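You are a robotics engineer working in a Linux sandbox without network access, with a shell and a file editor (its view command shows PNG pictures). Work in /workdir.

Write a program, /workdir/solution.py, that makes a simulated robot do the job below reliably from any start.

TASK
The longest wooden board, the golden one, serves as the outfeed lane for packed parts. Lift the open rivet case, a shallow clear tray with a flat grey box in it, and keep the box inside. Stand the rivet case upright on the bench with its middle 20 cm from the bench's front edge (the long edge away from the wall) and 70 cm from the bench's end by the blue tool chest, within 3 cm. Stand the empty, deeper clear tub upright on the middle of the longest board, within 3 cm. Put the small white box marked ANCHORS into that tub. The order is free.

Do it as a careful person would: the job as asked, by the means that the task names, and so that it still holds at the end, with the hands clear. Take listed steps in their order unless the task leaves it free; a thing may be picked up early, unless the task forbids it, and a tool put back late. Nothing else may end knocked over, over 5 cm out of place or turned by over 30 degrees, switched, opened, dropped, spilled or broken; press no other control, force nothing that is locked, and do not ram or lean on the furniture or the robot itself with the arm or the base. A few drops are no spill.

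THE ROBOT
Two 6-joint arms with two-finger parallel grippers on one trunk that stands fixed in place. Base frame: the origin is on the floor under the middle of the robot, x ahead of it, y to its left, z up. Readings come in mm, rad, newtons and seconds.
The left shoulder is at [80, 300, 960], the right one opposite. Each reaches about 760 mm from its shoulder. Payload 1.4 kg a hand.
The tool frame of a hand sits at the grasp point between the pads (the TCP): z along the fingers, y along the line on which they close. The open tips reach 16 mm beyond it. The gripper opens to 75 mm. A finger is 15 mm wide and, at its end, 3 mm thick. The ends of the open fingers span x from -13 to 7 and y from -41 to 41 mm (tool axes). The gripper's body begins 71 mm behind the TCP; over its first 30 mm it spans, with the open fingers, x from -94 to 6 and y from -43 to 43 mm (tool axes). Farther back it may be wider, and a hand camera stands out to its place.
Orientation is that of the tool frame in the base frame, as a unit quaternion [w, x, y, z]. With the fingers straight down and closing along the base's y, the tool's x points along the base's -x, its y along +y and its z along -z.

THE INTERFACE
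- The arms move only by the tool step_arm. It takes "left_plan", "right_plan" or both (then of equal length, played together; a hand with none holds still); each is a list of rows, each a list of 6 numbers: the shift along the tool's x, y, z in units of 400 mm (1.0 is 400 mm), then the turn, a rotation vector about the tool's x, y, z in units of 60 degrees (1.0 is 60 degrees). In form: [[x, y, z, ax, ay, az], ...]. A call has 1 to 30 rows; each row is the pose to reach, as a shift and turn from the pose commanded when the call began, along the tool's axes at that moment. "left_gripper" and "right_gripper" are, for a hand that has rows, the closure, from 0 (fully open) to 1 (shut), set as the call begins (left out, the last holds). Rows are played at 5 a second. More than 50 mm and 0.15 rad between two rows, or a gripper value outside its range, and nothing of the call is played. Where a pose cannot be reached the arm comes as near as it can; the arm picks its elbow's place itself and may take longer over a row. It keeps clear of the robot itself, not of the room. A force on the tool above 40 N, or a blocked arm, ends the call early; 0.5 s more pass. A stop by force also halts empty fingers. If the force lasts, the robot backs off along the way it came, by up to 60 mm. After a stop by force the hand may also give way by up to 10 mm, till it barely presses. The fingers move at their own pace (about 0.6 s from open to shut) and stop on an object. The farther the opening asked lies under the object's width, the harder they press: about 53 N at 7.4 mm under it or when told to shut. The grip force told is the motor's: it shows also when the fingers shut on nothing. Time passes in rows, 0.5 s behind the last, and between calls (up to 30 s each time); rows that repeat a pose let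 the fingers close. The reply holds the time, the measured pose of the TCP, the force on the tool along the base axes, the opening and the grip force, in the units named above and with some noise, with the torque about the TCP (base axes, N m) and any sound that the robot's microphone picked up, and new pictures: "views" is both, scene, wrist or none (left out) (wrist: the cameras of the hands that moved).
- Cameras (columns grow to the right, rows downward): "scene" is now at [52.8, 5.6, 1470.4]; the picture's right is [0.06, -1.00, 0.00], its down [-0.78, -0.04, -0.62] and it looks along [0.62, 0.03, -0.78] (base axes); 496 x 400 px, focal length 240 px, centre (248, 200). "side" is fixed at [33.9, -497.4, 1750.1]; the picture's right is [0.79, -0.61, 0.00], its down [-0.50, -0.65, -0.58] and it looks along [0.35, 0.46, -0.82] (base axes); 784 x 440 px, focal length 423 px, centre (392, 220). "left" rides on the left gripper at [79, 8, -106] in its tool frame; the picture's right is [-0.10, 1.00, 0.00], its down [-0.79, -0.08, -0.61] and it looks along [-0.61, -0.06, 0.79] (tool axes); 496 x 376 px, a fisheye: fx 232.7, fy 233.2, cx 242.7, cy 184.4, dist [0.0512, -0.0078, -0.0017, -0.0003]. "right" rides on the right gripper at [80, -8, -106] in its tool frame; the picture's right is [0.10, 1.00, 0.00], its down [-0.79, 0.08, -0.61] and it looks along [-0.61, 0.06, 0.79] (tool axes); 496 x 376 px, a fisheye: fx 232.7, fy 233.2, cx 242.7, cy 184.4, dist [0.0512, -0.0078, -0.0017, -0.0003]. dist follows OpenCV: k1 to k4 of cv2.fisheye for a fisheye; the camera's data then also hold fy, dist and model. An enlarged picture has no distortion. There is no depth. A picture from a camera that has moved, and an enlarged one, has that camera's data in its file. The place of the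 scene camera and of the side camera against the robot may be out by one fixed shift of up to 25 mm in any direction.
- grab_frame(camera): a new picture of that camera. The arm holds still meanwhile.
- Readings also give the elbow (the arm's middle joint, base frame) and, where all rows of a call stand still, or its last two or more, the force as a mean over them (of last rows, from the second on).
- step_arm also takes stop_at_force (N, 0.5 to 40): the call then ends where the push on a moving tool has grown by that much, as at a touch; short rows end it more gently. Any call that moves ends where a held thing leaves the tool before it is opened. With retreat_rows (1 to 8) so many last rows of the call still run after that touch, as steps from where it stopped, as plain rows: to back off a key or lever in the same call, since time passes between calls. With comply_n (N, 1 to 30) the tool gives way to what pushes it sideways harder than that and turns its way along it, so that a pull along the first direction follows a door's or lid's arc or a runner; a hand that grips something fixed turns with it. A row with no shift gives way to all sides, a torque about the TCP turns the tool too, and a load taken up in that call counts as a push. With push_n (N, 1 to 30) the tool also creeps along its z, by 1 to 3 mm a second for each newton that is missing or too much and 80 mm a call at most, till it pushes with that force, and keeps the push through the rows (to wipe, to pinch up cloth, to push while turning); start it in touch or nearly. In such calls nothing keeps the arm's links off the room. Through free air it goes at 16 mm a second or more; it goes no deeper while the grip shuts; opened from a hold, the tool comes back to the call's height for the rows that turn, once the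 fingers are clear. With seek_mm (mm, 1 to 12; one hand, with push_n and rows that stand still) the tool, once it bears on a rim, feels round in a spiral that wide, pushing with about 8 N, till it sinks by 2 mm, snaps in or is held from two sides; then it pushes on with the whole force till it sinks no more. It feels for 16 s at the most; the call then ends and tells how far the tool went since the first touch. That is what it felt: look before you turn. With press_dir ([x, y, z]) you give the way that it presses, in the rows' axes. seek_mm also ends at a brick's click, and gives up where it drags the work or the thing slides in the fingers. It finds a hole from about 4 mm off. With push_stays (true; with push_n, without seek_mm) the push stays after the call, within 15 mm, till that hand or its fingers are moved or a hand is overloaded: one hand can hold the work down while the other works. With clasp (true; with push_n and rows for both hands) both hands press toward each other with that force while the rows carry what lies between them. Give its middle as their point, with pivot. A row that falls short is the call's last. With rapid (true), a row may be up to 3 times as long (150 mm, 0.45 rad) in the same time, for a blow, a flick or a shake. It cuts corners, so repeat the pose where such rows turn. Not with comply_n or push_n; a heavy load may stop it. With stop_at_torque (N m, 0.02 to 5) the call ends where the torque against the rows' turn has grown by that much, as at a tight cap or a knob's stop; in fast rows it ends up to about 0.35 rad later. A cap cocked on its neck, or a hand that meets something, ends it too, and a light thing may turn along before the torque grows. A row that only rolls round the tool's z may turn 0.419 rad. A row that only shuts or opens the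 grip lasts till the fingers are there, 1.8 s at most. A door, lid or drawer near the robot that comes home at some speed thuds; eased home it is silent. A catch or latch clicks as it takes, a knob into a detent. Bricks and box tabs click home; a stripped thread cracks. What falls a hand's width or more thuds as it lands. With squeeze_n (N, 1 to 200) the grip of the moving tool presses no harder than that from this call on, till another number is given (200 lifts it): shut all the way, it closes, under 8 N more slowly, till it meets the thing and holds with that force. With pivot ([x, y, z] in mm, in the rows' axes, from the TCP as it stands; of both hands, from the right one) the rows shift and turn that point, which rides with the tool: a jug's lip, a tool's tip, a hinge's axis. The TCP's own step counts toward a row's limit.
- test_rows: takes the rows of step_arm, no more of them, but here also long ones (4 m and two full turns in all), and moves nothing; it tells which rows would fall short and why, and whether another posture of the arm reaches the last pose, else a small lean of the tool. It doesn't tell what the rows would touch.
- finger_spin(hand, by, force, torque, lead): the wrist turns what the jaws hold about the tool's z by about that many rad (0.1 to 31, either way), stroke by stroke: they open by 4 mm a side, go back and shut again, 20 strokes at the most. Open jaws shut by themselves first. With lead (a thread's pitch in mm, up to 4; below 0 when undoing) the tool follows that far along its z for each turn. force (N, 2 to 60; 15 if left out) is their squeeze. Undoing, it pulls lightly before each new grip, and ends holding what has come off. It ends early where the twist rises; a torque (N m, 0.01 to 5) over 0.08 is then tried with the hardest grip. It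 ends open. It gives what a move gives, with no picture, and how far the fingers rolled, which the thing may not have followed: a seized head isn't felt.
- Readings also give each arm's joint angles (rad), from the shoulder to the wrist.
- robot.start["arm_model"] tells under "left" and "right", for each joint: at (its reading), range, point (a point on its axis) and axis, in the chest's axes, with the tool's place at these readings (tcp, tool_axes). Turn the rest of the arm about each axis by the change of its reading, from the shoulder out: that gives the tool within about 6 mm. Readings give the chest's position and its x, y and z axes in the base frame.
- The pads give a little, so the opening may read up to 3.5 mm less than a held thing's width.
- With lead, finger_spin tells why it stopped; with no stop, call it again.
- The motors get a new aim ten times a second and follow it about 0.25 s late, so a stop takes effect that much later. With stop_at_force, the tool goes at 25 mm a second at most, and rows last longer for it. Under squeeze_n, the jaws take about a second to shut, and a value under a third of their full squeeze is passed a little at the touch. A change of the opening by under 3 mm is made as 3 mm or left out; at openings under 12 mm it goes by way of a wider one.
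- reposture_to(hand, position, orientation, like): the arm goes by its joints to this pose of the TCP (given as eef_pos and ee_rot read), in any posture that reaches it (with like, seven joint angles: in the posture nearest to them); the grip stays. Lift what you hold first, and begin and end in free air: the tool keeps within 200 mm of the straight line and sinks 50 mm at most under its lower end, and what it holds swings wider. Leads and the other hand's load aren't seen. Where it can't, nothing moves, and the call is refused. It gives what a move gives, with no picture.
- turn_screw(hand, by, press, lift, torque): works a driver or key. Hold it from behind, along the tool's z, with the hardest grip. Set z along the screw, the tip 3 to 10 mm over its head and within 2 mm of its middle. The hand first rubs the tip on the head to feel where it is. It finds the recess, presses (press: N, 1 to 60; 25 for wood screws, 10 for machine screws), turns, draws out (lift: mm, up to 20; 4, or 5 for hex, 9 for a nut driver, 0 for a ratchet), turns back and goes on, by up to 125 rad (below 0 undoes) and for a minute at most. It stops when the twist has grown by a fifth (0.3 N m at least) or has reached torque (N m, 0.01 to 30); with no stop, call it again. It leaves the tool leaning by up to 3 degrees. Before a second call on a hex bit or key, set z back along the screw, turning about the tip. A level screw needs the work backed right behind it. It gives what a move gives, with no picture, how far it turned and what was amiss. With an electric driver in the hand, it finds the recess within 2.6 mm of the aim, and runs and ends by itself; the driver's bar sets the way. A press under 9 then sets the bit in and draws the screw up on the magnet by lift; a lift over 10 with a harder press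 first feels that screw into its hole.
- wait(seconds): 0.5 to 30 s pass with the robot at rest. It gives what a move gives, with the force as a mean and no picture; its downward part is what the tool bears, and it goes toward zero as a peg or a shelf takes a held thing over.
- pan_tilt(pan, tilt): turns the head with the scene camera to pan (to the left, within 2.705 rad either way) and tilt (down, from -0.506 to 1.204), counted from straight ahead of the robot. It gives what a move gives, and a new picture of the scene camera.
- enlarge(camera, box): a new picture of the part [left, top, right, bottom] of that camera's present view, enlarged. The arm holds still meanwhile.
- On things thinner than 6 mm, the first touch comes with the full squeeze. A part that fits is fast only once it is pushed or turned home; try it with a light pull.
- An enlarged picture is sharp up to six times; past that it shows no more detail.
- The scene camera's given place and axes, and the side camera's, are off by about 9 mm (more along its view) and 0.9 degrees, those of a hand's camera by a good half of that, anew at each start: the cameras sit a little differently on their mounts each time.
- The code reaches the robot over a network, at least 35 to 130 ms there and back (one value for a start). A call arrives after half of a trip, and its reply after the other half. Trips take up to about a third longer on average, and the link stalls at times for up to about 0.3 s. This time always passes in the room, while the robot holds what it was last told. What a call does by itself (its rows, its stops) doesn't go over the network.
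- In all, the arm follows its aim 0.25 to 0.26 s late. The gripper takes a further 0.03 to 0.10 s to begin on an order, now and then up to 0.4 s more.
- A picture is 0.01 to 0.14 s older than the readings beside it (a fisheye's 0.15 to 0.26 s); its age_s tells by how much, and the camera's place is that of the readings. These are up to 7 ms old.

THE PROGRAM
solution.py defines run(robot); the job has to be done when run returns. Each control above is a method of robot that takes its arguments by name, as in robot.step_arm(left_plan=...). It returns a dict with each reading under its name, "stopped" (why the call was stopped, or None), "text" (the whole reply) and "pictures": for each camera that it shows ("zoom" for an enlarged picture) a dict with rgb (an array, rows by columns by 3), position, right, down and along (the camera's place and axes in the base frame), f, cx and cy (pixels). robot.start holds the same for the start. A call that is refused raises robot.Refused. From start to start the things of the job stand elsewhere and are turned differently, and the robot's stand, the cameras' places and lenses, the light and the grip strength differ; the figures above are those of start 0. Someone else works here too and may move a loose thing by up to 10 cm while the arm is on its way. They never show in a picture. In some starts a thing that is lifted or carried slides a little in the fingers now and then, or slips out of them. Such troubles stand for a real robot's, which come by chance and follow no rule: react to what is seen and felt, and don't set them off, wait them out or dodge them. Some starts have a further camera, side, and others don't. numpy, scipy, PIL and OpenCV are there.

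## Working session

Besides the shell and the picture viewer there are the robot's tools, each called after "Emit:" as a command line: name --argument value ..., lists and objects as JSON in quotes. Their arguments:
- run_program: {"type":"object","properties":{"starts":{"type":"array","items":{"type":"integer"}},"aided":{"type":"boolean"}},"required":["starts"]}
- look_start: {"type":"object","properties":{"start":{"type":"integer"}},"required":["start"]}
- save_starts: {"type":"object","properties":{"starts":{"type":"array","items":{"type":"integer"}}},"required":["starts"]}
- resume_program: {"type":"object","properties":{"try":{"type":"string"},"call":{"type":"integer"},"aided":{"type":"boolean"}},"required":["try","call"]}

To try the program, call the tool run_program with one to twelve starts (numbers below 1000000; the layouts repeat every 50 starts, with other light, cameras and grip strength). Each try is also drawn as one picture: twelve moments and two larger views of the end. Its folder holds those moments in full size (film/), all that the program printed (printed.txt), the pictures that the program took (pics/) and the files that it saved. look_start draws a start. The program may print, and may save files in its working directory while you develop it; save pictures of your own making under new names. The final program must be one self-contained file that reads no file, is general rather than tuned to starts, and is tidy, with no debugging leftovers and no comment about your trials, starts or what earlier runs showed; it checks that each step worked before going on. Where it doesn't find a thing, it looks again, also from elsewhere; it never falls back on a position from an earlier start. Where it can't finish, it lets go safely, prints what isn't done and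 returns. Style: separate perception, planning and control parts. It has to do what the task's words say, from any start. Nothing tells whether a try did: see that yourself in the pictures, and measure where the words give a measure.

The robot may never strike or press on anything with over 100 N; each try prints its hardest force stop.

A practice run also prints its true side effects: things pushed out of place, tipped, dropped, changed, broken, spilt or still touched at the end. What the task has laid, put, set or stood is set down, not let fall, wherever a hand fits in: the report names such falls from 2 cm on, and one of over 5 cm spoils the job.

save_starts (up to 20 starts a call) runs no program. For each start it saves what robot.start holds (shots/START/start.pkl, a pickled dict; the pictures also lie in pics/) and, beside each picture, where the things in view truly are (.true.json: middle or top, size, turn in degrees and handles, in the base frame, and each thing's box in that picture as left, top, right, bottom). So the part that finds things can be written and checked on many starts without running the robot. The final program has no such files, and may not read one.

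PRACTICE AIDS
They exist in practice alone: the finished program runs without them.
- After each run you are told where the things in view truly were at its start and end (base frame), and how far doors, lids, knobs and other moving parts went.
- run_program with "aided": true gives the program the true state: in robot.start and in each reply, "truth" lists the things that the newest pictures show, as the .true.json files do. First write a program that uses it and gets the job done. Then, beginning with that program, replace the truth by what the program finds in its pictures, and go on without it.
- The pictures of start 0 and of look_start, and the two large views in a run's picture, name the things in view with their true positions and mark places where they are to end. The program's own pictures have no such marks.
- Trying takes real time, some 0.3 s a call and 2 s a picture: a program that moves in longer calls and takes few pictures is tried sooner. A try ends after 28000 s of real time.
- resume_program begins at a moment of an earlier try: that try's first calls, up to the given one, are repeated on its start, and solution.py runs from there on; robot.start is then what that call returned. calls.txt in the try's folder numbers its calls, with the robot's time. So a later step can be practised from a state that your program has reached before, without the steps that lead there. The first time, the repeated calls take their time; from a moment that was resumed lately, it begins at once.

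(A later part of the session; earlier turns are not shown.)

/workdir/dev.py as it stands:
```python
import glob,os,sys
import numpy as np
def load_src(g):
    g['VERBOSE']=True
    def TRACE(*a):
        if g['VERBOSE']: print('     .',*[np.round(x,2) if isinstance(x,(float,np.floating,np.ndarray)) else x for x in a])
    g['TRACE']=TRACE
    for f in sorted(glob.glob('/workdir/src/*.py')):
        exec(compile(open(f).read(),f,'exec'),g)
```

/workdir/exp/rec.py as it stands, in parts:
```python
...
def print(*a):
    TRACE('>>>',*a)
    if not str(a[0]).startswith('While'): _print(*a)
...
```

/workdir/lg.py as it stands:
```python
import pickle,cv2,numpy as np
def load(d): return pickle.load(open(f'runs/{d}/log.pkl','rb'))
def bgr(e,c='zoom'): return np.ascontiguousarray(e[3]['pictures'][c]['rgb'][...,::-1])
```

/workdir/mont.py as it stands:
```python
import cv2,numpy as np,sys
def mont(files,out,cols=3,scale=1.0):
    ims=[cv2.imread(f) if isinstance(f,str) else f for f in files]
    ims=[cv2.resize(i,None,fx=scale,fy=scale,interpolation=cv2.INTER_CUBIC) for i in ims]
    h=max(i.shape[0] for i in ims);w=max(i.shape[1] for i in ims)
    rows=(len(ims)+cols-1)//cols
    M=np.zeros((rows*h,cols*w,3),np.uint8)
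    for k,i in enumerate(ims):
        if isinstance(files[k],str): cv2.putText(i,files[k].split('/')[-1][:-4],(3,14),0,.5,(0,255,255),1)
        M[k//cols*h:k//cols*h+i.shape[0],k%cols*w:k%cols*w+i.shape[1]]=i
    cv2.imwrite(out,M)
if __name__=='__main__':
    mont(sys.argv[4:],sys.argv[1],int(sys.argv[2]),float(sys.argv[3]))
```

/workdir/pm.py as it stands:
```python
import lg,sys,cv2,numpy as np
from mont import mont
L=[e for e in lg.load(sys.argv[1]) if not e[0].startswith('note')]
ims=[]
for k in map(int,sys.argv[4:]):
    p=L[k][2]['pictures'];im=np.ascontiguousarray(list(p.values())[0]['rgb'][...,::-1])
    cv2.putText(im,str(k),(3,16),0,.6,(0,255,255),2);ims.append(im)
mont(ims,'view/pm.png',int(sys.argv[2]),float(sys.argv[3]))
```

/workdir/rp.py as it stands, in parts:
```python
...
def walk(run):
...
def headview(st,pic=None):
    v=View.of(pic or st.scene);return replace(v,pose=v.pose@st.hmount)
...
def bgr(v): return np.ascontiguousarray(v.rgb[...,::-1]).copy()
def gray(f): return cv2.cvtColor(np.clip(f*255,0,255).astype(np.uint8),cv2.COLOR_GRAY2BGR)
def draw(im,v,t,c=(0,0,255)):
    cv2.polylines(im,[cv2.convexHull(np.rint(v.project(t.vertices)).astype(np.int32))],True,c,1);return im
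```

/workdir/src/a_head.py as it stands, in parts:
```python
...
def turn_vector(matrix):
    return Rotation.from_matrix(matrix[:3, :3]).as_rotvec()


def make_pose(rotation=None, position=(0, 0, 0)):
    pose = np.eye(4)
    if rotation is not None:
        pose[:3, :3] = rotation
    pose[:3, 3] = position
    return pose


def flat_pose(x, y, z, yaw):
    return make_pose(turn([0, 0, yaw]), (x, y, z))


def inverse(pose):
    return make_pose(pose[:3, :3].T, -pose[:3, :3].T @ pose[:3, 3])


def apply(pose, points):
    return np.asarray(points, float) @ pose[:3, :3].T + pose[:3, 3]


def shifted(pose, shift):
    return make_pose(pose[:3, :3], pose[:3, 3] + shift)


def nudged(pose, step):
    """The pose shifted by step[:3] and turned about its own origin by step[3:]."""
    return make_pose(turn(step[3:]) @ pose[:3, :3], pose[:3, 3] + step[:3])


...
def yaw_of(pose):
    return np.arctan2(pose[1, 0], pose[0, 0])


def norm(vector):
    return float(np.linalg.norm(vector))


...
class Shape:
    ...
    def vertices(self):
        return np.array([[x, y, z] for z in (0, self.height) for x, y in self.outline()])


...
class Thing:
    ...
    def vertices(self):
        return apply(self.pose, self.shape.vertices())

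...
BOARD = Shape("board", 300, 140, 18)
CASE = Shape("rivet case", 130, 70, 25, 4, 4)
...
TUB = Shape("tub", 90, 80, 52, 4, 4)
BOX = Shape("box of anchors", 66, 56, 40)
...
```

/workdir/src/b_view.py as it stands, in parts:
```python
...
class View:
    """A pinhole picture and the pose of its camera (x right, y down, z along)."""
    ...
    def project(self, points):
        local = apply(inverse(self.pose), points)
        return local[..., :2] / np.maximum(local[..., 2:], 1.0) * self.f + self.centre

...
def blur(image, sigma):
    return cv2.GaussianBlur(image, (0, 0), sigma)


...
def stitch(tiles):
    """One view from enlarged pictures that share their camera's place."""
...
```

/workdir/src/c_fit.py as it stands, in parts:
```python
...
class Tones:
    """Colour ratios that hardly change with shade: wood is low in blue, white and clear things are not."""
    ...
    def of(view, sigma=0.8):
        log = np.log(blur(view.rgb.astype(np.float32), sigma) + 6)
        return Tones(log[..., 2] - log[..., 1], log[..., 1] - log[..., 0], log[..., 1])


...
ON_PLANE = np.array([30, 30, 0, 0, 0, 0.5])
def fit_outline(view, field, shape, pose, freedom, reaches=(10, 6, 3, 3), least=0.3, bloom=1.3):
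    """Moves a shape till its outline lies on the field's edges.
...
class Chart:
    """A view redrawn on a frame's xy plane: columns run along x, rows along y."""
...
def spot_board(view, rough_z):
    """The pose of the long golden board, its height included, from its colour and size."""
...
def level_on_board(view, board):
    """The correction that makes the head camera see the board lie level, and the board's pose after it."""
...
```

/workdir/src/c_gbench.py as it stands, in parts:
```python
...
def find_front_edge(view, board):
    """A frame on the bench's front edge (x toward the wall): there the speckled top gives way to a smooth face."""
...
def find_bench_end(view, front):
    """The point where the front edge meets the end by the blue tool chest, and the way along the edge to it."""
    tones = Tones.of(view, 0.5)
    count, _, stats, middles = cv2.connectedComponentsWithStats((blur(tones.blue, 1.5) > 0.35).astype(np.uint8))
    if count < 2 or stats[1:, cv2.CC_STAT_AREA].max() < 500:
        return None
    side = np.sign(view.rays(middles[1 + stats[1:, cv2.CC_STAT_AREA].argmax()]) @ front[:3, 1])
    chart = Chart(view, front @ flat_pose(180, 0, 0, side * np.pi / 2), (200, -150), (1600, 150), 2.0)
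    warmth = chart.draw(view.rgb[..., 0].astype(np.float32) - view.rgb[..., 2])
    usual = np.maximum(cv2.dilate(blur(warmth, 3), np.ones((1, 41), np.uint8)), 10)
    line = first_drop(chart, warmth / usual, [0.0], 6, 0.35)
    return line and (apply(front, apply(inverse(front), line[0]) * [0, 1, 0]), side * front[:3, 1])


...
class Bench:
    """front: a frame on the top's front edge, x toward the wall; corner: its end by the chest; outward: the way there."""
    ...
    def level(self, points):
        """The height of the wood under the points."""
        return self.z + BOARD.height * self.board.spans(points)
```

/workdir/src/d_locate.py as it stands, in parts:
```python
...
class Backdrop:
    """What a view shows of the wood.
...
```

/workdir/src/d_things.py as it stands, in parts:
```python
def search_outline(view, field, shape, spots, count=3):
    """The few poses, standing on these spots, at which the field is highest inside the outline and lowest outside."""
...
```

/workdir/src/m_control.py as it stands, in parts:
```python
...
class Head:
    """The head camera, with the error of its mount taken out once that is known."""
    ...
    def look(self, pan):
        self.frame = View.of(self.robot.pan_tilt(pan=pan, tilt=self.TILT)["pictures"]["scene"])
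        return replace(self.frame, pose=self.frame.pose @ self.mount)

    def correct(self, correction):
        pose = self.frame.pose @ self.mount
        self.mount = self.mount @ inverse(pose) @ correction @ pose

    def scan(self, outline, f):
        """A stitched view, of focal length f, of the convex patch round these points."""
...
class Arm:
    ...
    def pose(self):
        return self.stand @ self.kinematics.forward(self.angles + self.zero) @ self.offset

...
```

Emit:
run_program --starts '[1,7,8,9,12,14]' --aided true

```text
start 1: the program ran to its end; ended at 239 s after 150 calls; force stops 0; side effects: none; picture: runs/009_start1/film.png
truly, at the start (base frame, mm): rivet case middle [590.0, -90.0, 950.0], turned -90.0 degrees; bench wing top top [870.0, 180.0, 920.0], turned -90.0 degrees; wall anchor tub middle [429.0, -174.0, 946.0], turned -80.0 degrees; oak sign board middle [590.0, -130.0, 929.0], turned -90.0 degrees; box of anchors middle [422.0, 39.0, 940.0], turned 68.0 degrees; box of rivets middle [590.0, -90.0, 950.0], turned -90.0 degrees; sanding block middle [735.0, 305.0, 935.0], turned -18.0 degrees; sponge middle [725.0, 415.0, 936.0]
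truly, at the end (base frame, mm): rivet case middle [463.0, -154.0, 942.0], turned -82.0 degrees; bench wing top top [870.0, 180.0, 920.0], turned -90.0 degrees; wall anchor tub middle [544.0, 46.0, 958.0], turned -87.0 degrees; oak sign board middle [590.0, -130.0, 929.0], turned -90.0 degrees; box of anchors middle [592.0, -312.0, 950.0], turned -32.0 degrees
Not in place: rivet case, tub, box of anchors.

start 7: the program ran to its end; ended at 249 s after 179 calls; force stops 0; side effects: none; picture: runs/009_start7/film.png
truly, at the start (base frame, mm): rivet case middle [590.0, -40.0, 950.0], turned -90.0 degrees; bench wing top top [870.0, 230.0, 920.0], turned -90.0 degrees; wall anchor tub middle [429.0, -138.0, 946.0], turned -151.0 degrees; oak sign board middle [590.0, -80.0, 929.0], turned -90.0 degrees; box of anchors middle [423.0, 44.0, 940.0], turned 126.0 degrees; box of rivets middle [590.0, -40.0, 950.0], turned -90.0 degrees; sanding block middle [735.0, 355.0, 935.0], turned -18.0 degrees; walnut blank middle [740.0, 195.0, 929.0], turned -84.0 degrees
truly, at the end (base frame, mm): rivet case middle [489.0, -44.0, 945.0], turned -90.0 degrees; bench wing top top [870.0, 230.0, 920.0], turned -90.0 degrees; wall anchor tub middle [530.0, 99.0, 957.0], turned -164.0 degrees; oak sign board middle [590.0, -80.0, 929.0], turned -90.0 degrees; box of anchors middle [562.0, -259.0, 950.0], turned 98.0 degrees
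Not in place: rivet case, tub, box of anchors.

start 8: the program ran to its end; ended at 208 s after 150 calls; force stops 0; side effects: none; picture: runs/009_start8/film.png
truly, at the start (base frame, mm): rivet case middle [590.0, -140.0, 950.0], turned -90.0 degrees; bench wing top top [870.0, 130.0, 920.0], turned -90.0 degrees; wall anchor tub middle [429.0, -292.0, 946.0], turned 34.0 degrees; oak sign board middle [590.0, -180.0, 929.0], turned -90.0 degrees; box of anchors middle [450.0, -146.0, 940.0], turned 8.0 degrees; box of rivets middle [590.0, -140.0, 950.0], turned -90.0 degrees; sponge middle [725.0, 365.0, 936.0]; sanding block middle [735.0, 255.0, 935.0], turned -18.0 degrees; rubber stamp middle [700.0, 475.0, 959.0], turned -78.0 degrees
truly, at the end (base frame, mm): rivet case middle [493.0, -201.0, 945.0], turned -90.0 degrees; bench wing top top [870.0, 130.0, 920.0], turned -90.0 degrees; wall anchor tub middle [537.0, -12.0, 960.0], turned 16.0 degrees; oak sign board middle [590.0, -180.0, 929.0], turned -90.0 degrees; box of anchors middle [467.0, -83.0, 940.0], turned 3.0 degrees
Not in place: rivet case, tub, box of anchors.

start 9: the program ran to its end; ended at 223 s after 146 calls; force stops 0; side effects: none; picture: runs/009_start9/film.png
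truly, at the start (base frame, mm): rivet case middle [590.0, -90.0, 950.0], turned -90.0 degrees; bench wing top top [870.0, 180.0, 920.0], turned -90.0 degrees; wall anchor tub middle [429.0, -54.0, 946.0], turned 167.0 degrees; oak sign board middle [590.0, -130.0, 929.0], turned -90.0 degrees; box of anchors middle [463.0, 98.0, 940.0], turned -134.0 degrees; box of rivets middle [590.0, -90.0, 950.0], turned -90.0 degrees; sanding block middle [735.0, 305.0, 935.0], turned -18.0 degrees; sponge middle [725.0, 415.0, 936.0]
truly, at the end (base frame, mm): rivet case middle [483.0, -109.0, 944.0], turned -46.0 degrees; bench wing top top [870.0, 180.0, 920.0], turned -90.0 degrees; wall anchor tub middle [439.0, 15.0, 946.0], turned 166.0 degrees; oak sign board middle [590.0, -130.0, 929.0], turned -90.0 degrees; box of anchors middle [559.0, -307.0, 951.0], turned -148.0 degrees
Not in place: rivet case, tub, box of anchors.

start 12: the program ran to its end; ended at 22 s after 12 calls; force stops 0; side effects: none; picture: runs/009_start12/film.png
truly, at the start (base frame, mm): rivet case middle [640.0, -90.0, 950.0], turned -90.0 degrees; bench wing top top [920.0, 180.0, 920.0], turned -90.0 degrees; wall anchor tub middle [484.0, -214.0, 946.0], turned -24.0 degrees; oak sign board middle [640.0, -130.0, 929.0], turned -90.0 degrees; box of anchors middle [496.0, 102.0, 940.0], turned 174.0 degrees; box of rivets middle [640.0, -90.0, 950.0], turned -90.0 degrees
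truly, at the end (base frame, mm): rivet case middle [640.0, -90.0, 950.0], turned -90.0 degrees; bench wing top top [920.0, 180.0, 920.0], turned -90.0 degrees; wall anchor tub middle [484.0, -214.0, 946.0], turned -24.0 degrees; oak sign board middle [640.0, -130.0, 929.0], turned -90.0 degrees; box of anchors middle [496.0, 102.0, 940.0], turned 174.0 degrees
Stopped: the bench's end by the tool chest is not in sight.
Not in place: rivet case, tub, box of anchors.

start 14: the program ran to its end; ended at 202 s after 119 calls; force stops 0; side effects: none; picture: runs/009_start14/film.png
truly, at the start (base frame, mm): rivet case middle [590.0, -40.0, 950.0], turned -90.0 degrees; bench wing top top [870.0, 230.0, 920.0], turned -90.0 degrees; wall anchor tub middle [429.0, -215.0, 946.0], turned -5.0 degrees; oak sign board middle [590.0, -80.0, 929.0], turned -90.0 degrees; box of anchors middle [459.0, 79.0, 940.0], turned -152.0 degrees; sanding block middle [735.0, 355.0, 935.0], turned -18.0 degrees; walnut blank middle [740.0, 195.0, 929.0], turned -84.0 degrees; box of rivets middle [590.0, -40.0, 950.0], turned -90.0 degrees; sponge middle [725.0, 465.0, 936.0]
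truly, at the end (base frame, mm): rivet case middle [480.0, -54.0, 944.0], turned -90.0 degrees; bench wing top top [870.0, 230.0, 920.0], turned -90.0 degrees; wall anchor tub middle [482.0, -215.0, 957.0], turned 48.0 degrees; oak sign board middle [590.0, -80.0, 929.0], turned -90.0 degrees; box of anchors middle [574.0, 100.0, 948.0], turned -177.0 degrees
Not in place: rivet case, tub, box of anchors.
```

```bash
cd /workdir; export OMP_NUM_THREADS=1; cat runs/009_start12/calls.txt | cut -c1-150; python pm.py 009_start12 2 1 10 11 12
```

```text
1 2.6 s step_arm
2 7.8 s step_arm
3 10.3 s step_arm
4 15.5 s step_arm
5 16.8 s pan_tilt
6 17.2 s enlarge
7 17.2 s enlarge
8 17.3 s enlarge
9 17.4 s enlarge
10 18.9 s pan_tilt
11 20.3 s pan_tilt
12 22.3 s pan_tilt
```

View /workdir/view/pm.png

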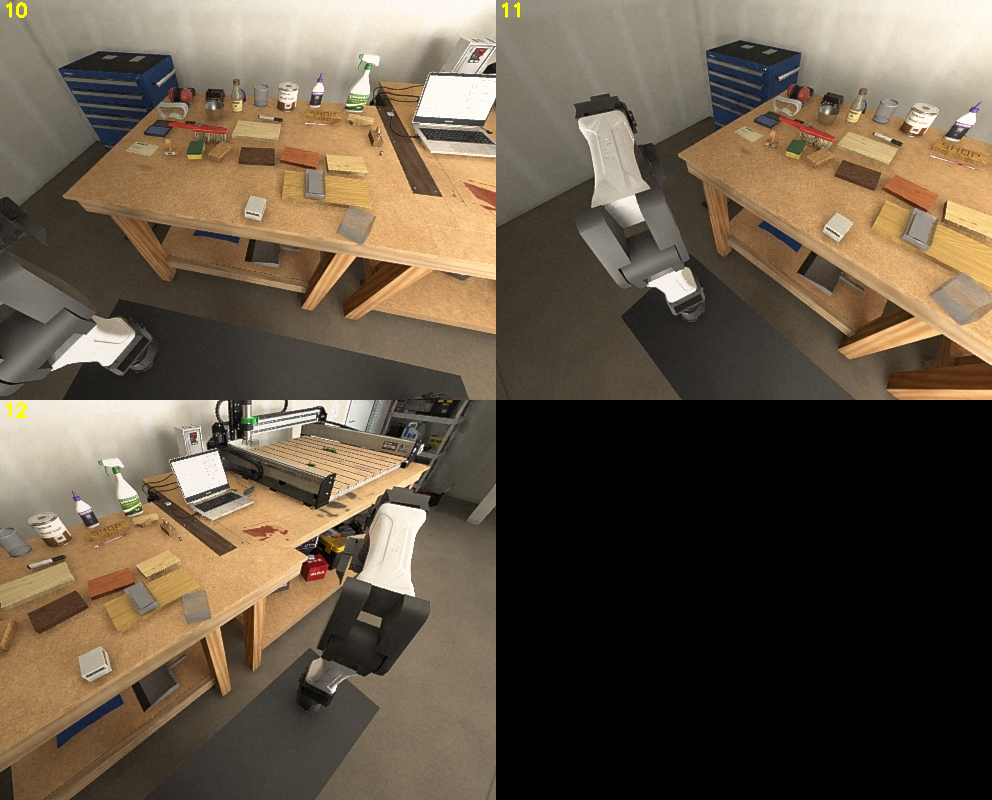

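```bash
cd /workdir; export OMP_NUM_THREADS=1; cat > t25.py <<'E'
from rp import *
L=[e for e in lg.load(sys.argv[1]) if not e[0].startswith('note')]
class Rb:
    def __init__(s): s.i=4
    def pan_tilt(s,**k): s.i+=1;return L[s.i][2]
    def enlarge(s,**k): s.i+=1;return L[s.i][2]
h=Head(Rb());board=spot_board(h.look(0.2),930)
view=h.scan([board[:3, 3] + [x, y, 0] for x in (-280, 110) for y in (-260, 260)], 1000)
c,fit=level_on_board(view,board);h.correct(c)
print(fit.pose[:3,3],np.degrees(yaw_of(fit.pose)),fit.support,np.degrees(turn_vector(c)))
v=replace(view,pose=c@view.pose)
front=find_front_edge(v,fit.pose);print(front[:3,3],np.degrees(yaw_of(front)))
ims=[draw(bgr(v),v,Thing(BOARD,fit.pose))]
for k in range(2):
    w=h.look(0);t=Tones.of(w,.5)
    count, _, stats, middles = cv2.connectedComponentsWithStats((blur(t.blue, 1.5) > 0.35).astype(np.uint8));print(stats[1:,4].max(),middles[1+stats[1:,4].argmax()])
    chart = Chart(w, front @ flat_pose(180, 0, 0, np.pi / 2), (200, -150), (1600, 150), 2.0)
    warmth = chart.draw(w.rgb[..., 0].astype(np.float32) - w.rgb[..., 2])
    usual = np.maximum(cv2.dilate(blur(warmth, 3), np.ones((1, 41), np.uint8)), 10)
    ims+=[chart.draw(bgr(w)),gray(warmth/usual*0.8)]
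    print(find_bench_end(w,front))
mont(ims,'view/pm.png',1,1.0) if 0 else cv2.imwrite('view/pm.png',np.vstack([cv2.resize(i,(700,int(i.shape[0]*700/i.shape[1]))) for i in ims]))
E
python t25.py 009_start12
```

```text
[ 644.83 -140.88  903.29] 90.33910281182554 0.6551724137931034 [ 0.39  0.02  0.  ]
[439.83 -65.88 903.29] 0.24999841346906176
225 [ 144.6    83.08]
None
148 [ 269.44   80.86]
None
```

View /workdir/view/pm.png

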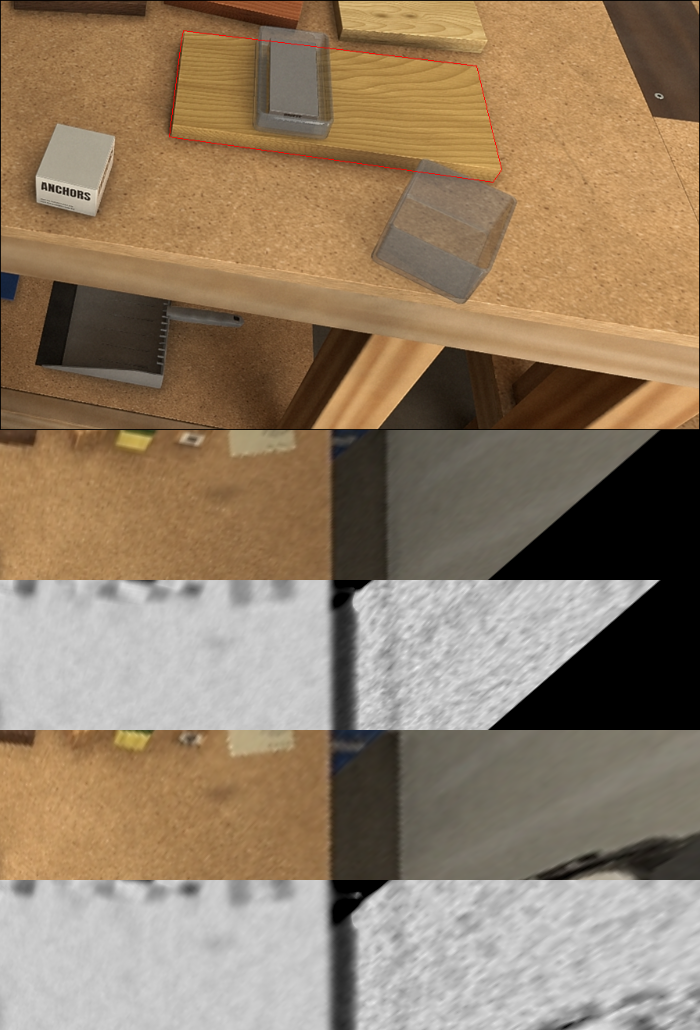

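```bash
cd /workdir; export OMP_NUM_THREADS=1; cat > t26.py <<'E'
from rp import *
import glob,pickle,os
def test(p):
    w=View.of(p);t=Tones.of(w,.5);o=[]
    for s,th in((1.5,.35),(4,.15)):
        count, _, stats, middles = cv2.connectedComponentsWithStats((blur(t.blue, s) > th).astype(np.uint8))
        a=np.sort(np.r_[0,0,stats[1:,4]])[::-1];o.append('%d/%d'%(a[0],a[1]))
    return ' '.join(o)
for k in range(20): print(k,test(pickle.load(open(f'shots/{k}/start.pkl','rb'))['pictures']['scene']),end=' | ')
print()
for d in sorted(glob.glob('runs/00[89]*')):
    L=[e for e in lg.load(os.path.basename(d)) if e[0]=='pan_tilt'];print(d[5:],test(L[0][2]['pictures']['scene']),end=' | ')
E
python t26.py
```

```text
0 2316/255 5081/0 | 1 2380/154 4383/154 | 2 25/21 20/10 | 3 212/162 1346/137 | 4 25/13 25/0 | 5 1136/212 2601/221 | 6 20/0 8/0 | 7 975/103 1864/127 | 8 10/0 172/42 | 9 403/395 1344/163 | 10 258/110 540/416 | 11 78/46 0/0 | 12 588/59 2361/10 | 13 36/3 74/60 | 14 26/0 278/81 | 15 1049/80 3061/56 | 16 244/19 300/245 | 17 1093/383 5080/41 | 18 2387/143 3857/226 | 19 821/8 2246/127 | 
008_start1 1676/341 5788/54 | 008_start2 1933/451 6547/66 | 008_start3 1287/312 5859/7 | 008_start4 1329/281 5132/29 | 008_start5 717/177 3492/179 | 008_start6 2476/502 7262/86 | 009_start1 1642/336 5795/49 | 009_start12 293/172 4229/0 | 009_start14 791/222 4586/0 | 009_start7 1796/379 6407/19 | 009_start8 1266/264 5195/28 | 009_start9 2210/507 7297/89 | 
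```

```bash
cd /workdir; export OMP_NUM_THREADS=1; python - <<'E'
s=open('src/c_gbench.py').read()
s=s.replace("(blur(tones.blue, 1.5) > 0.35)","(blur(tones.blue, 4) > 0.15)").replace(".max() < 500:",".max() < 1200:")
open('src/c_gbench.py','w').write(s)
E
python rep.py 009_start1 009_start7 009_start8 009_start9 | cut -c1-420; cat > t27.py <<'E'
from rp import *
import glob,os,pickle
NM={CASE.name:'rivet case',TUB.name:'wall anchor tub',BOX.name:'box of anchors'}
out=pickle.load(open('tilts.pkl','rb')) if os.path.exists('tilts.pkl') else {}
ims=[]
for d in sorted(glob.glob('runs/%s*'%sys.argv[1])):
    run=os.path.basename(d);last=None;first=None
    for st in walk(run):
        if st.tag=='pan_tilt' and first is not None and first and last is None: pass
        if st.tag=='note:survey':
            pass
        if st.tag=='pan_tilt':
            if first and tiles and abs(pan-0.2)<1e-6 and len(tiles)>4: keep=tiles
            pan=st.e[1]['pan'];tiles=[];first=True
        if st.tag=='enlarge' and st.e[1]['camera']=='scene':
            tiles.append(st.pic)
            if abs(pan-0.2)<1e-6: keep=tiles
        if st.tag=='note:survey':
            v=stitch([headview(st,p) for p in keep])
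            out[run,st.n]=(v,st.bench.front,st.bench.board.pose,{k:dict(st.truth[n]) for k,n in NM.items()},dict(st.truth['oak sign board']));last=v,st.things,st.bench
    if last:
        v,things,b=last;im=bgr(v)
        for t in things.values(): draw(im,v,t)
        c=np.rint(v.project(b.board.pose[:3,3]+[-50,0,0])).astype(int);ims.append(im[max(c[1]-200,0):c[1]+200,max(c[0]-340,0):c[0]+340])
pickle.dump(out,open('tilts.pkl','wb'))
mont(ims,'view/pm.png',2,1.0)
E
python t27.py 009
```

```text
009_start1 case 291 tub 182 box 361/-8 | | box r t39 w56 c3.4 [72]TILT box 15 | tub r t48 w4 c2.2 [101]TILT tub 16 [101]TILT box 15 | riv r t42 w70 c1.6 [119]MOVED riv 6 [120]MOVED riv 22 [129]MOVED riv 10 [141]MOVED riv 7 [150]TILT riv 8 [150]MISSING tub [150]TILT box 15 | Not in place: case, tub, box.
009_start12 case 200 tub 177 box 316/-6 | | Stopped: the bench's end by the tool chest is not in sight. | Not in place: case, tub, box.
009_start14 case 238 tub 173 box 328/-9 | | box l t48 w56 c2.6 [61]TILT box 21 | tub r t30 w4 c1.5 [86]TILT tub 11 [86]TILT box 21 | riv r t51 w70 c3.6 [111]MOVED riv 6 [119]TILT riv 10 [119]TILT tub 11 [119]TILT box 20 | Not in place: case, tub, box.
009_start7 case 225 tub 189 box 359/-7 | | box r t36 w66 c1.6 [83]MISSING box | tub l t45 w4 c1.2 [134]MISSING tub [134]TILT box 17 | riv r t42 w70 c4.3 [179]TILT riv 11 [179]MISSING tub [179]TILT box 17 | Not in place: case, tub, box.
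009_start8 case 277 tub 176 box 100/-20 | | box r t33 w56 c1.1 [31]MOVED box 65 | While the box has been moved | tub r t45 w4 c1.4 [47]sight0.69 [59]unseen [99]MISSING tub | riv r t39 w70 c1.1 [112]slid7/2° [115]MOVED riv 4 [116]MOVED riv 6 [150]TILT riv 11 [150]MISSING tub | Not in place: case, tub, box.
009_start9 case 242 tub 209 box 344/5 | | box r t36 w56 c2.4 [80]TILT box 18 | tub l t45 w4 c2.2 [82]MOVED tub 22 [83]MOVED tub 32 [84]MOVED tub 15 | While the tub has been moved [85]sight0.09 [107]TILT box 18 | riv r t36 w70 c3.1 [122]slid14/1° [126]MOVED riv 9 [146]TILT riv 10 [146]TILT box 16 | Not in place: case, tub, box.
```

View /workdir/view/pm.png

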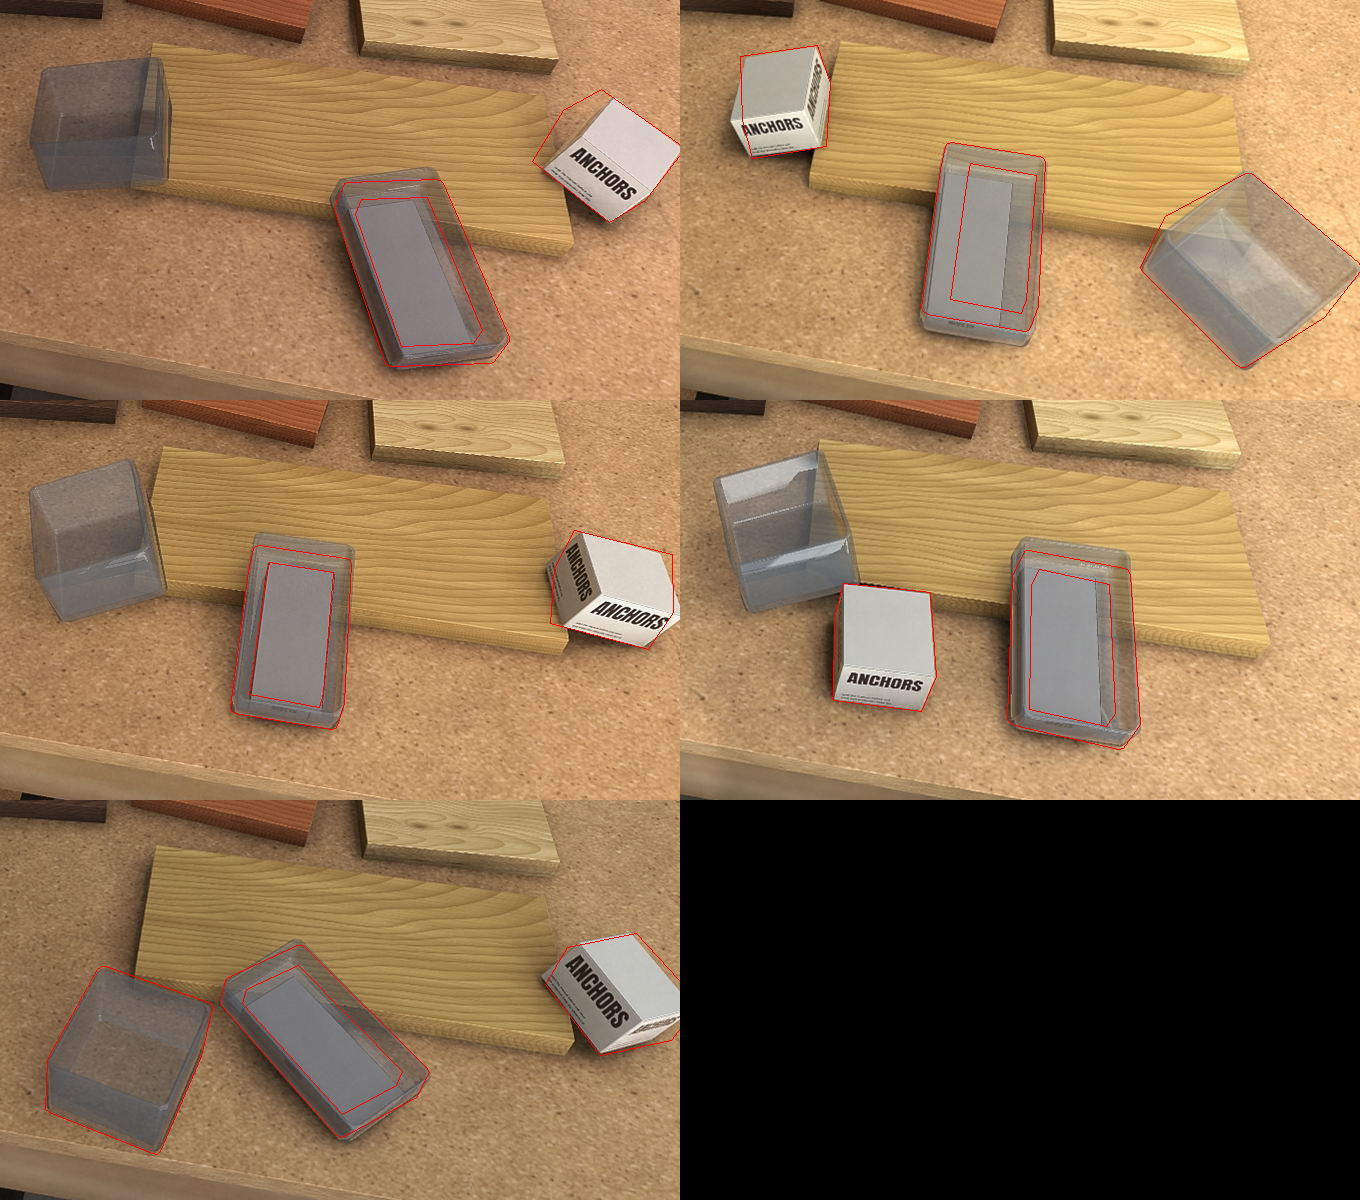

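```bash
cd /workdir; export OMP_NUM_THREADS=1; python t27.py 008; python t27.py 007; cat > t28.py <<'E'
from rp import *
import rp,pickle
rp.VERBOSE=False
D=pickle.load(open('tilts.pkl','rb'))
def fit_leaning(view, field, shape, pose, level):
    for reaches in ((16, 10), (8, 5), (3, 3)):
        fit = fit_outline(view, field, shape, pose, [30, 30, 0, 0.2, 0.2, 0.5], reaches)
        ray = fit.pose[:3, 3] - view.pose[:3, 3]
        pose = shifted(fit.pose, ray * (level - apply(fit.pose, shape.vertices())[:, 2].min()) / ray[2])
    return replace(fit, pose=pose)
for key,(v,front,bp,T,tb) in D.items():
    if not any(t['tilt']>3 for t in T.values()): continue
    bench=Bench(front,None,None,Thing(BOARD,bp));bd=Backdrop.of(v,bench,[]);smooth=blur(bd.grey,1.5)
    spots = Chart(v, bench.front, (8, -900), (bench.strip + 90, 900), 4).points.reshape(-1, 3);spots[:, 2] = bench.level(spots)
    off=apply(bp,[0,0,9])-tb['centre']
    for sh in (CASE,TUB,BOX):
        t=T[sh.name]
        if t['tilt']<3: continue
        line='%s %d %s tilt %d: '%(key[0][4:],key[1],sh.name[:3],t['tilt']);t0=time.time()
        for p in search_outline(v,smooth,sh,spots):
            if norm((p[:3,3]-off-t['centre'])[:2])>45: continue
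            f=fit_outline(v,bd.grey,sh,p,ON_PLANE)
            g=fit_leaning(v,bd.grey,sh,p,p[2,3])
            e=apply(g.pose,[0,0,sh.height/2])-off-t['centre']
            line+=' [%.2f>%.2f %.0f° e%.0f z%.0f]'%(f.support,g.support,np.degrees(np.arccos(g.pose[2,2])),norm(e),p[2,3]-bench.z)
        print(line,'%.1fs'%(time.time()-t0))
E
python t28.py
```

```text
start1 72 box tilt 15:  [0.39>0.82 14° e3 z0] [0.43>0.68 26° e12 z0] 0.5s
start1 101 tub tilt 16:  [0.58>0.74 10° e6 z0] [0.36>0.65 17° e7 z0] 0.5s
start1 101 box tilt 15:  [0.40>0.86 16° e3 z0] 0.4s
start1 150 riv tilt 8:  [0.54>0.95 11° e17 z0] [0.56>0.94 11° e17 z0] 0.6s
start1 150 tub tilt 16:  [0.54>0.73 10° e6 z0] [0.38>0.64 16° e8 z0] [0.29>0.58 17° e2 z0] 0.6s
start1 150 box tilt 15:  [0.39>0.88 15° e4 z0] [0.37>0.56 18° e10 z0] 0.5s
start14 61 box tilt 21:  [0.47>0.47 9° e5 z0] 0.4s
start14 86 tub tilt 11:  [0.58>0.96 16° e5 z0] [0.33>0.66 17° e4 z0] 0.5s
start14 86 box tilt 21:  [0.46>0.48 9° e5 z0] 0.4s
start14 119 riv tilt 10:  [0.69>0.99 9° e2 z0] [0.69>0.99 9° e2 z0] 0.5s
start14 119 tub tilt 11:  [0.59>0.96 16° e5 z0] [0.35>0.66 18° e5 z0] 0.5s
start14 119 box tilt 20:  [0.47>0.46 9° e5 z0] [0.48>0.49 34° e12 z0] 0.5s
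start7 83 box tilt 17:  [0.50>1.00 18° e2 z0] 0.4s
start7 134 tub tilt 18:  [0.43>0.63 13° e3 z0] [0.40>0.44 18° e11 z0] [0.34>0.44 18° e11 z0] 0.6s
start7 134 box tilt 17:  [0.48>0.99 18° e2 z0] 0.4s
start7 179 riv tilt 11:  [0.69>1.00 10° e4 z0] [0.74>1.00 10° e4 z0] 0.5s
start7 179 tub tilt 18:  [0.41>0.75 17° e5 z0] [0.38>0.45 18° e11 z0] [0.32>0.37 13° e11 z0] 0.6s
start7 179 box tilt 17:  [0.56>1.00 18° e2 z0] [0.35>0.60 16° e3 z0] 0.5s
start8 99 tub tilt 17:  [0.46>0.97 17° e1 z0] [0.28>0.25 22° e6 z0] 0.5s
start8 150 riv tilt 11:  [0.57>0.99 12° e1 z0] [0.57>0.99 12° e1 z0] 0.5s
start8 150 tub tilt 17:  [0.46>0.97 17° e1 z0] [0.28>0.25 17° e5 z0] [0.32>0.97 17° e1 z0] 0.6s
start9 80 box tilt 18:  [0.51>1.00 19° e1 z0] 0.4s
start9 107 box tilt 18:  [0.52>1.00 19° e1 z0] 0.5s
start9 146 riv tilt 10:  [0.67>0.99 10° e2 z0] 0.5s
start9 146 box tilt 16:  [0.53>1.00 17° e1 z0] 0.5s
start0 129 box tilt 17:  [0.65>1.00 18° e8 z0] 0.4s
```

```bash
cd /workdir; export OMP_NUM_THREADS=1; sed -i 's/if abs(pan-0.2)<1e-6: keep=tiles$/if abs(pan-0.2)<1e-6: keep=tiles;tr=dict(st.truth)/; s/dict(st.truth\[n\]) for k,n/dict(tr[n]) for k,n/' t27.py; for r in 007 008 009; do python t27.py $r; done; python - <<'E'
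s=open('t28.py').read()
s=s.replace("""            g=fit_leaning(v,bd.grey,sh,p,p[2,3])
""","""            mid=make_pose(None,(0,0,sh.height/2))
            gs=[fit_leaning(v,bd.grey,sh,nudged(p@mid,np.r_[0,0,0,0.28*a])@inverse(mid),p[2,3]) for a in (bp[:3,0],bp[:3,1],-bp[:3,0],-bp[:3,1])]
            g=max(gs,key=lambda g:g.support)
""")
open('t28.py','w').write(s)
E
python t28.py
```

```text
start1 72 box tilt 15:  [0.39>0.89 15° e3 z0] [0.43>0.69 16° e4 z0] 0.8s
start1 101 tub tilt 16:  [0.58>0.92 16° e3 z0] [0.36>0.72 24° e10 z0] 0.9s
start1 101 box tilt 15:  [0.40>0.86 16° e3 z0] 0.6s
start1 150 riv tilt 9:  [0.54>0.95 11° e3 z0] [0.56>0.95 11° e3 z0] 0.8s
start1 150 tub tilt 16:  [0.54>0.96 16° e2 z0] [0.38>0.64 16° e7 z0] [0.29>0.65 18° e8 z0] 1.0s
start1 150 box tilt 15:  [0.39>0.88 15° e3 z0] [0.37>0.68 16° e6 z0] 0.7s
start14 61 box tilt 21:  [0.47>0.51 9° e4 z0] 0.5s
start14 86 tub tilt 11:  [0.58>0.96 16° e5 z0] [0.33>0.77 38° e19 z0] 0.8s
start14 86 box tilt 21:  [0.46>0.47 9° e5 z0] 0.5s
start14 119 riv tilt 10:  [0.69>0.99 10° e1 z0] [0.69>0.99 10° e1 z0] 0.7s
start14 119 tub tilt 11:  [0.59>0.96 16° e5 z0] [0.35>0.78 44° e18 z0] 0.7s
start14 119 box tilt 20:  [0.47>0.46 9° e5 z0] [0.48>1.00 20° e2 z0] 0.7s
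start7 83 box tilt 17:  [0.50>1.00 18° e2 z0] 0.5s
start7 134 tub tilt 18:  [0.43>0.91 18° e5 z0] [0.40>0.46 18° e11 z0] [0.34>0.45 18° e11 z0] 1.0s
start7 134 box tilt 17:  [0.48>1.00 18° e2 z0] 0.4s
start7 179 riv tilt 11:  [0.69>1.00 10° e4 z0] [0.74>1.00 10° e4 z0] 0.7s
start7 179 tub tilt 18:  [0.41>0.91 18° e4 z0] [0.38>0.48 18° e11 z0] [0.32>0.44 18° e11 z0] 1.0s
start7 179 box tilt 17:  [0.56>1.00 18° e2 z0] [0.35>0.60 16° e3 z0] 0.7s
start8 99 tub tilt 17:  [0.46>0.97 17° e1 z0] [0.28>0.49 16° e6 z0] 0.7s
start8 150 riv tilt 11:  [0.57>0.99 12° e1 z0] [0.57>0.99 12° e1 z0] 0.7s
start8 150 tub tilt 17:  [0.46>0.97 17° e1 z0] [0.28>0.50 24° e12 z0] [0.32>0.97 17° e1 z0] 1.0s
start9 80 box tilt 18:  [0.51>1.00 19° e1 z0] 0.6s
start9 107 box tilt 18:  [0.52>1.00 19° e1 z0] 0.6s
start9 146 riv tilt 10:  [0.67>0.99 10° e2 z0] 0.6s
start9 146 box tilt 16:  [0.53>1.00 17° e1 z0] 0.6s
start0 129 box tilt 17:  [0.65>1.00 17° e7 z0] 0.6s
```

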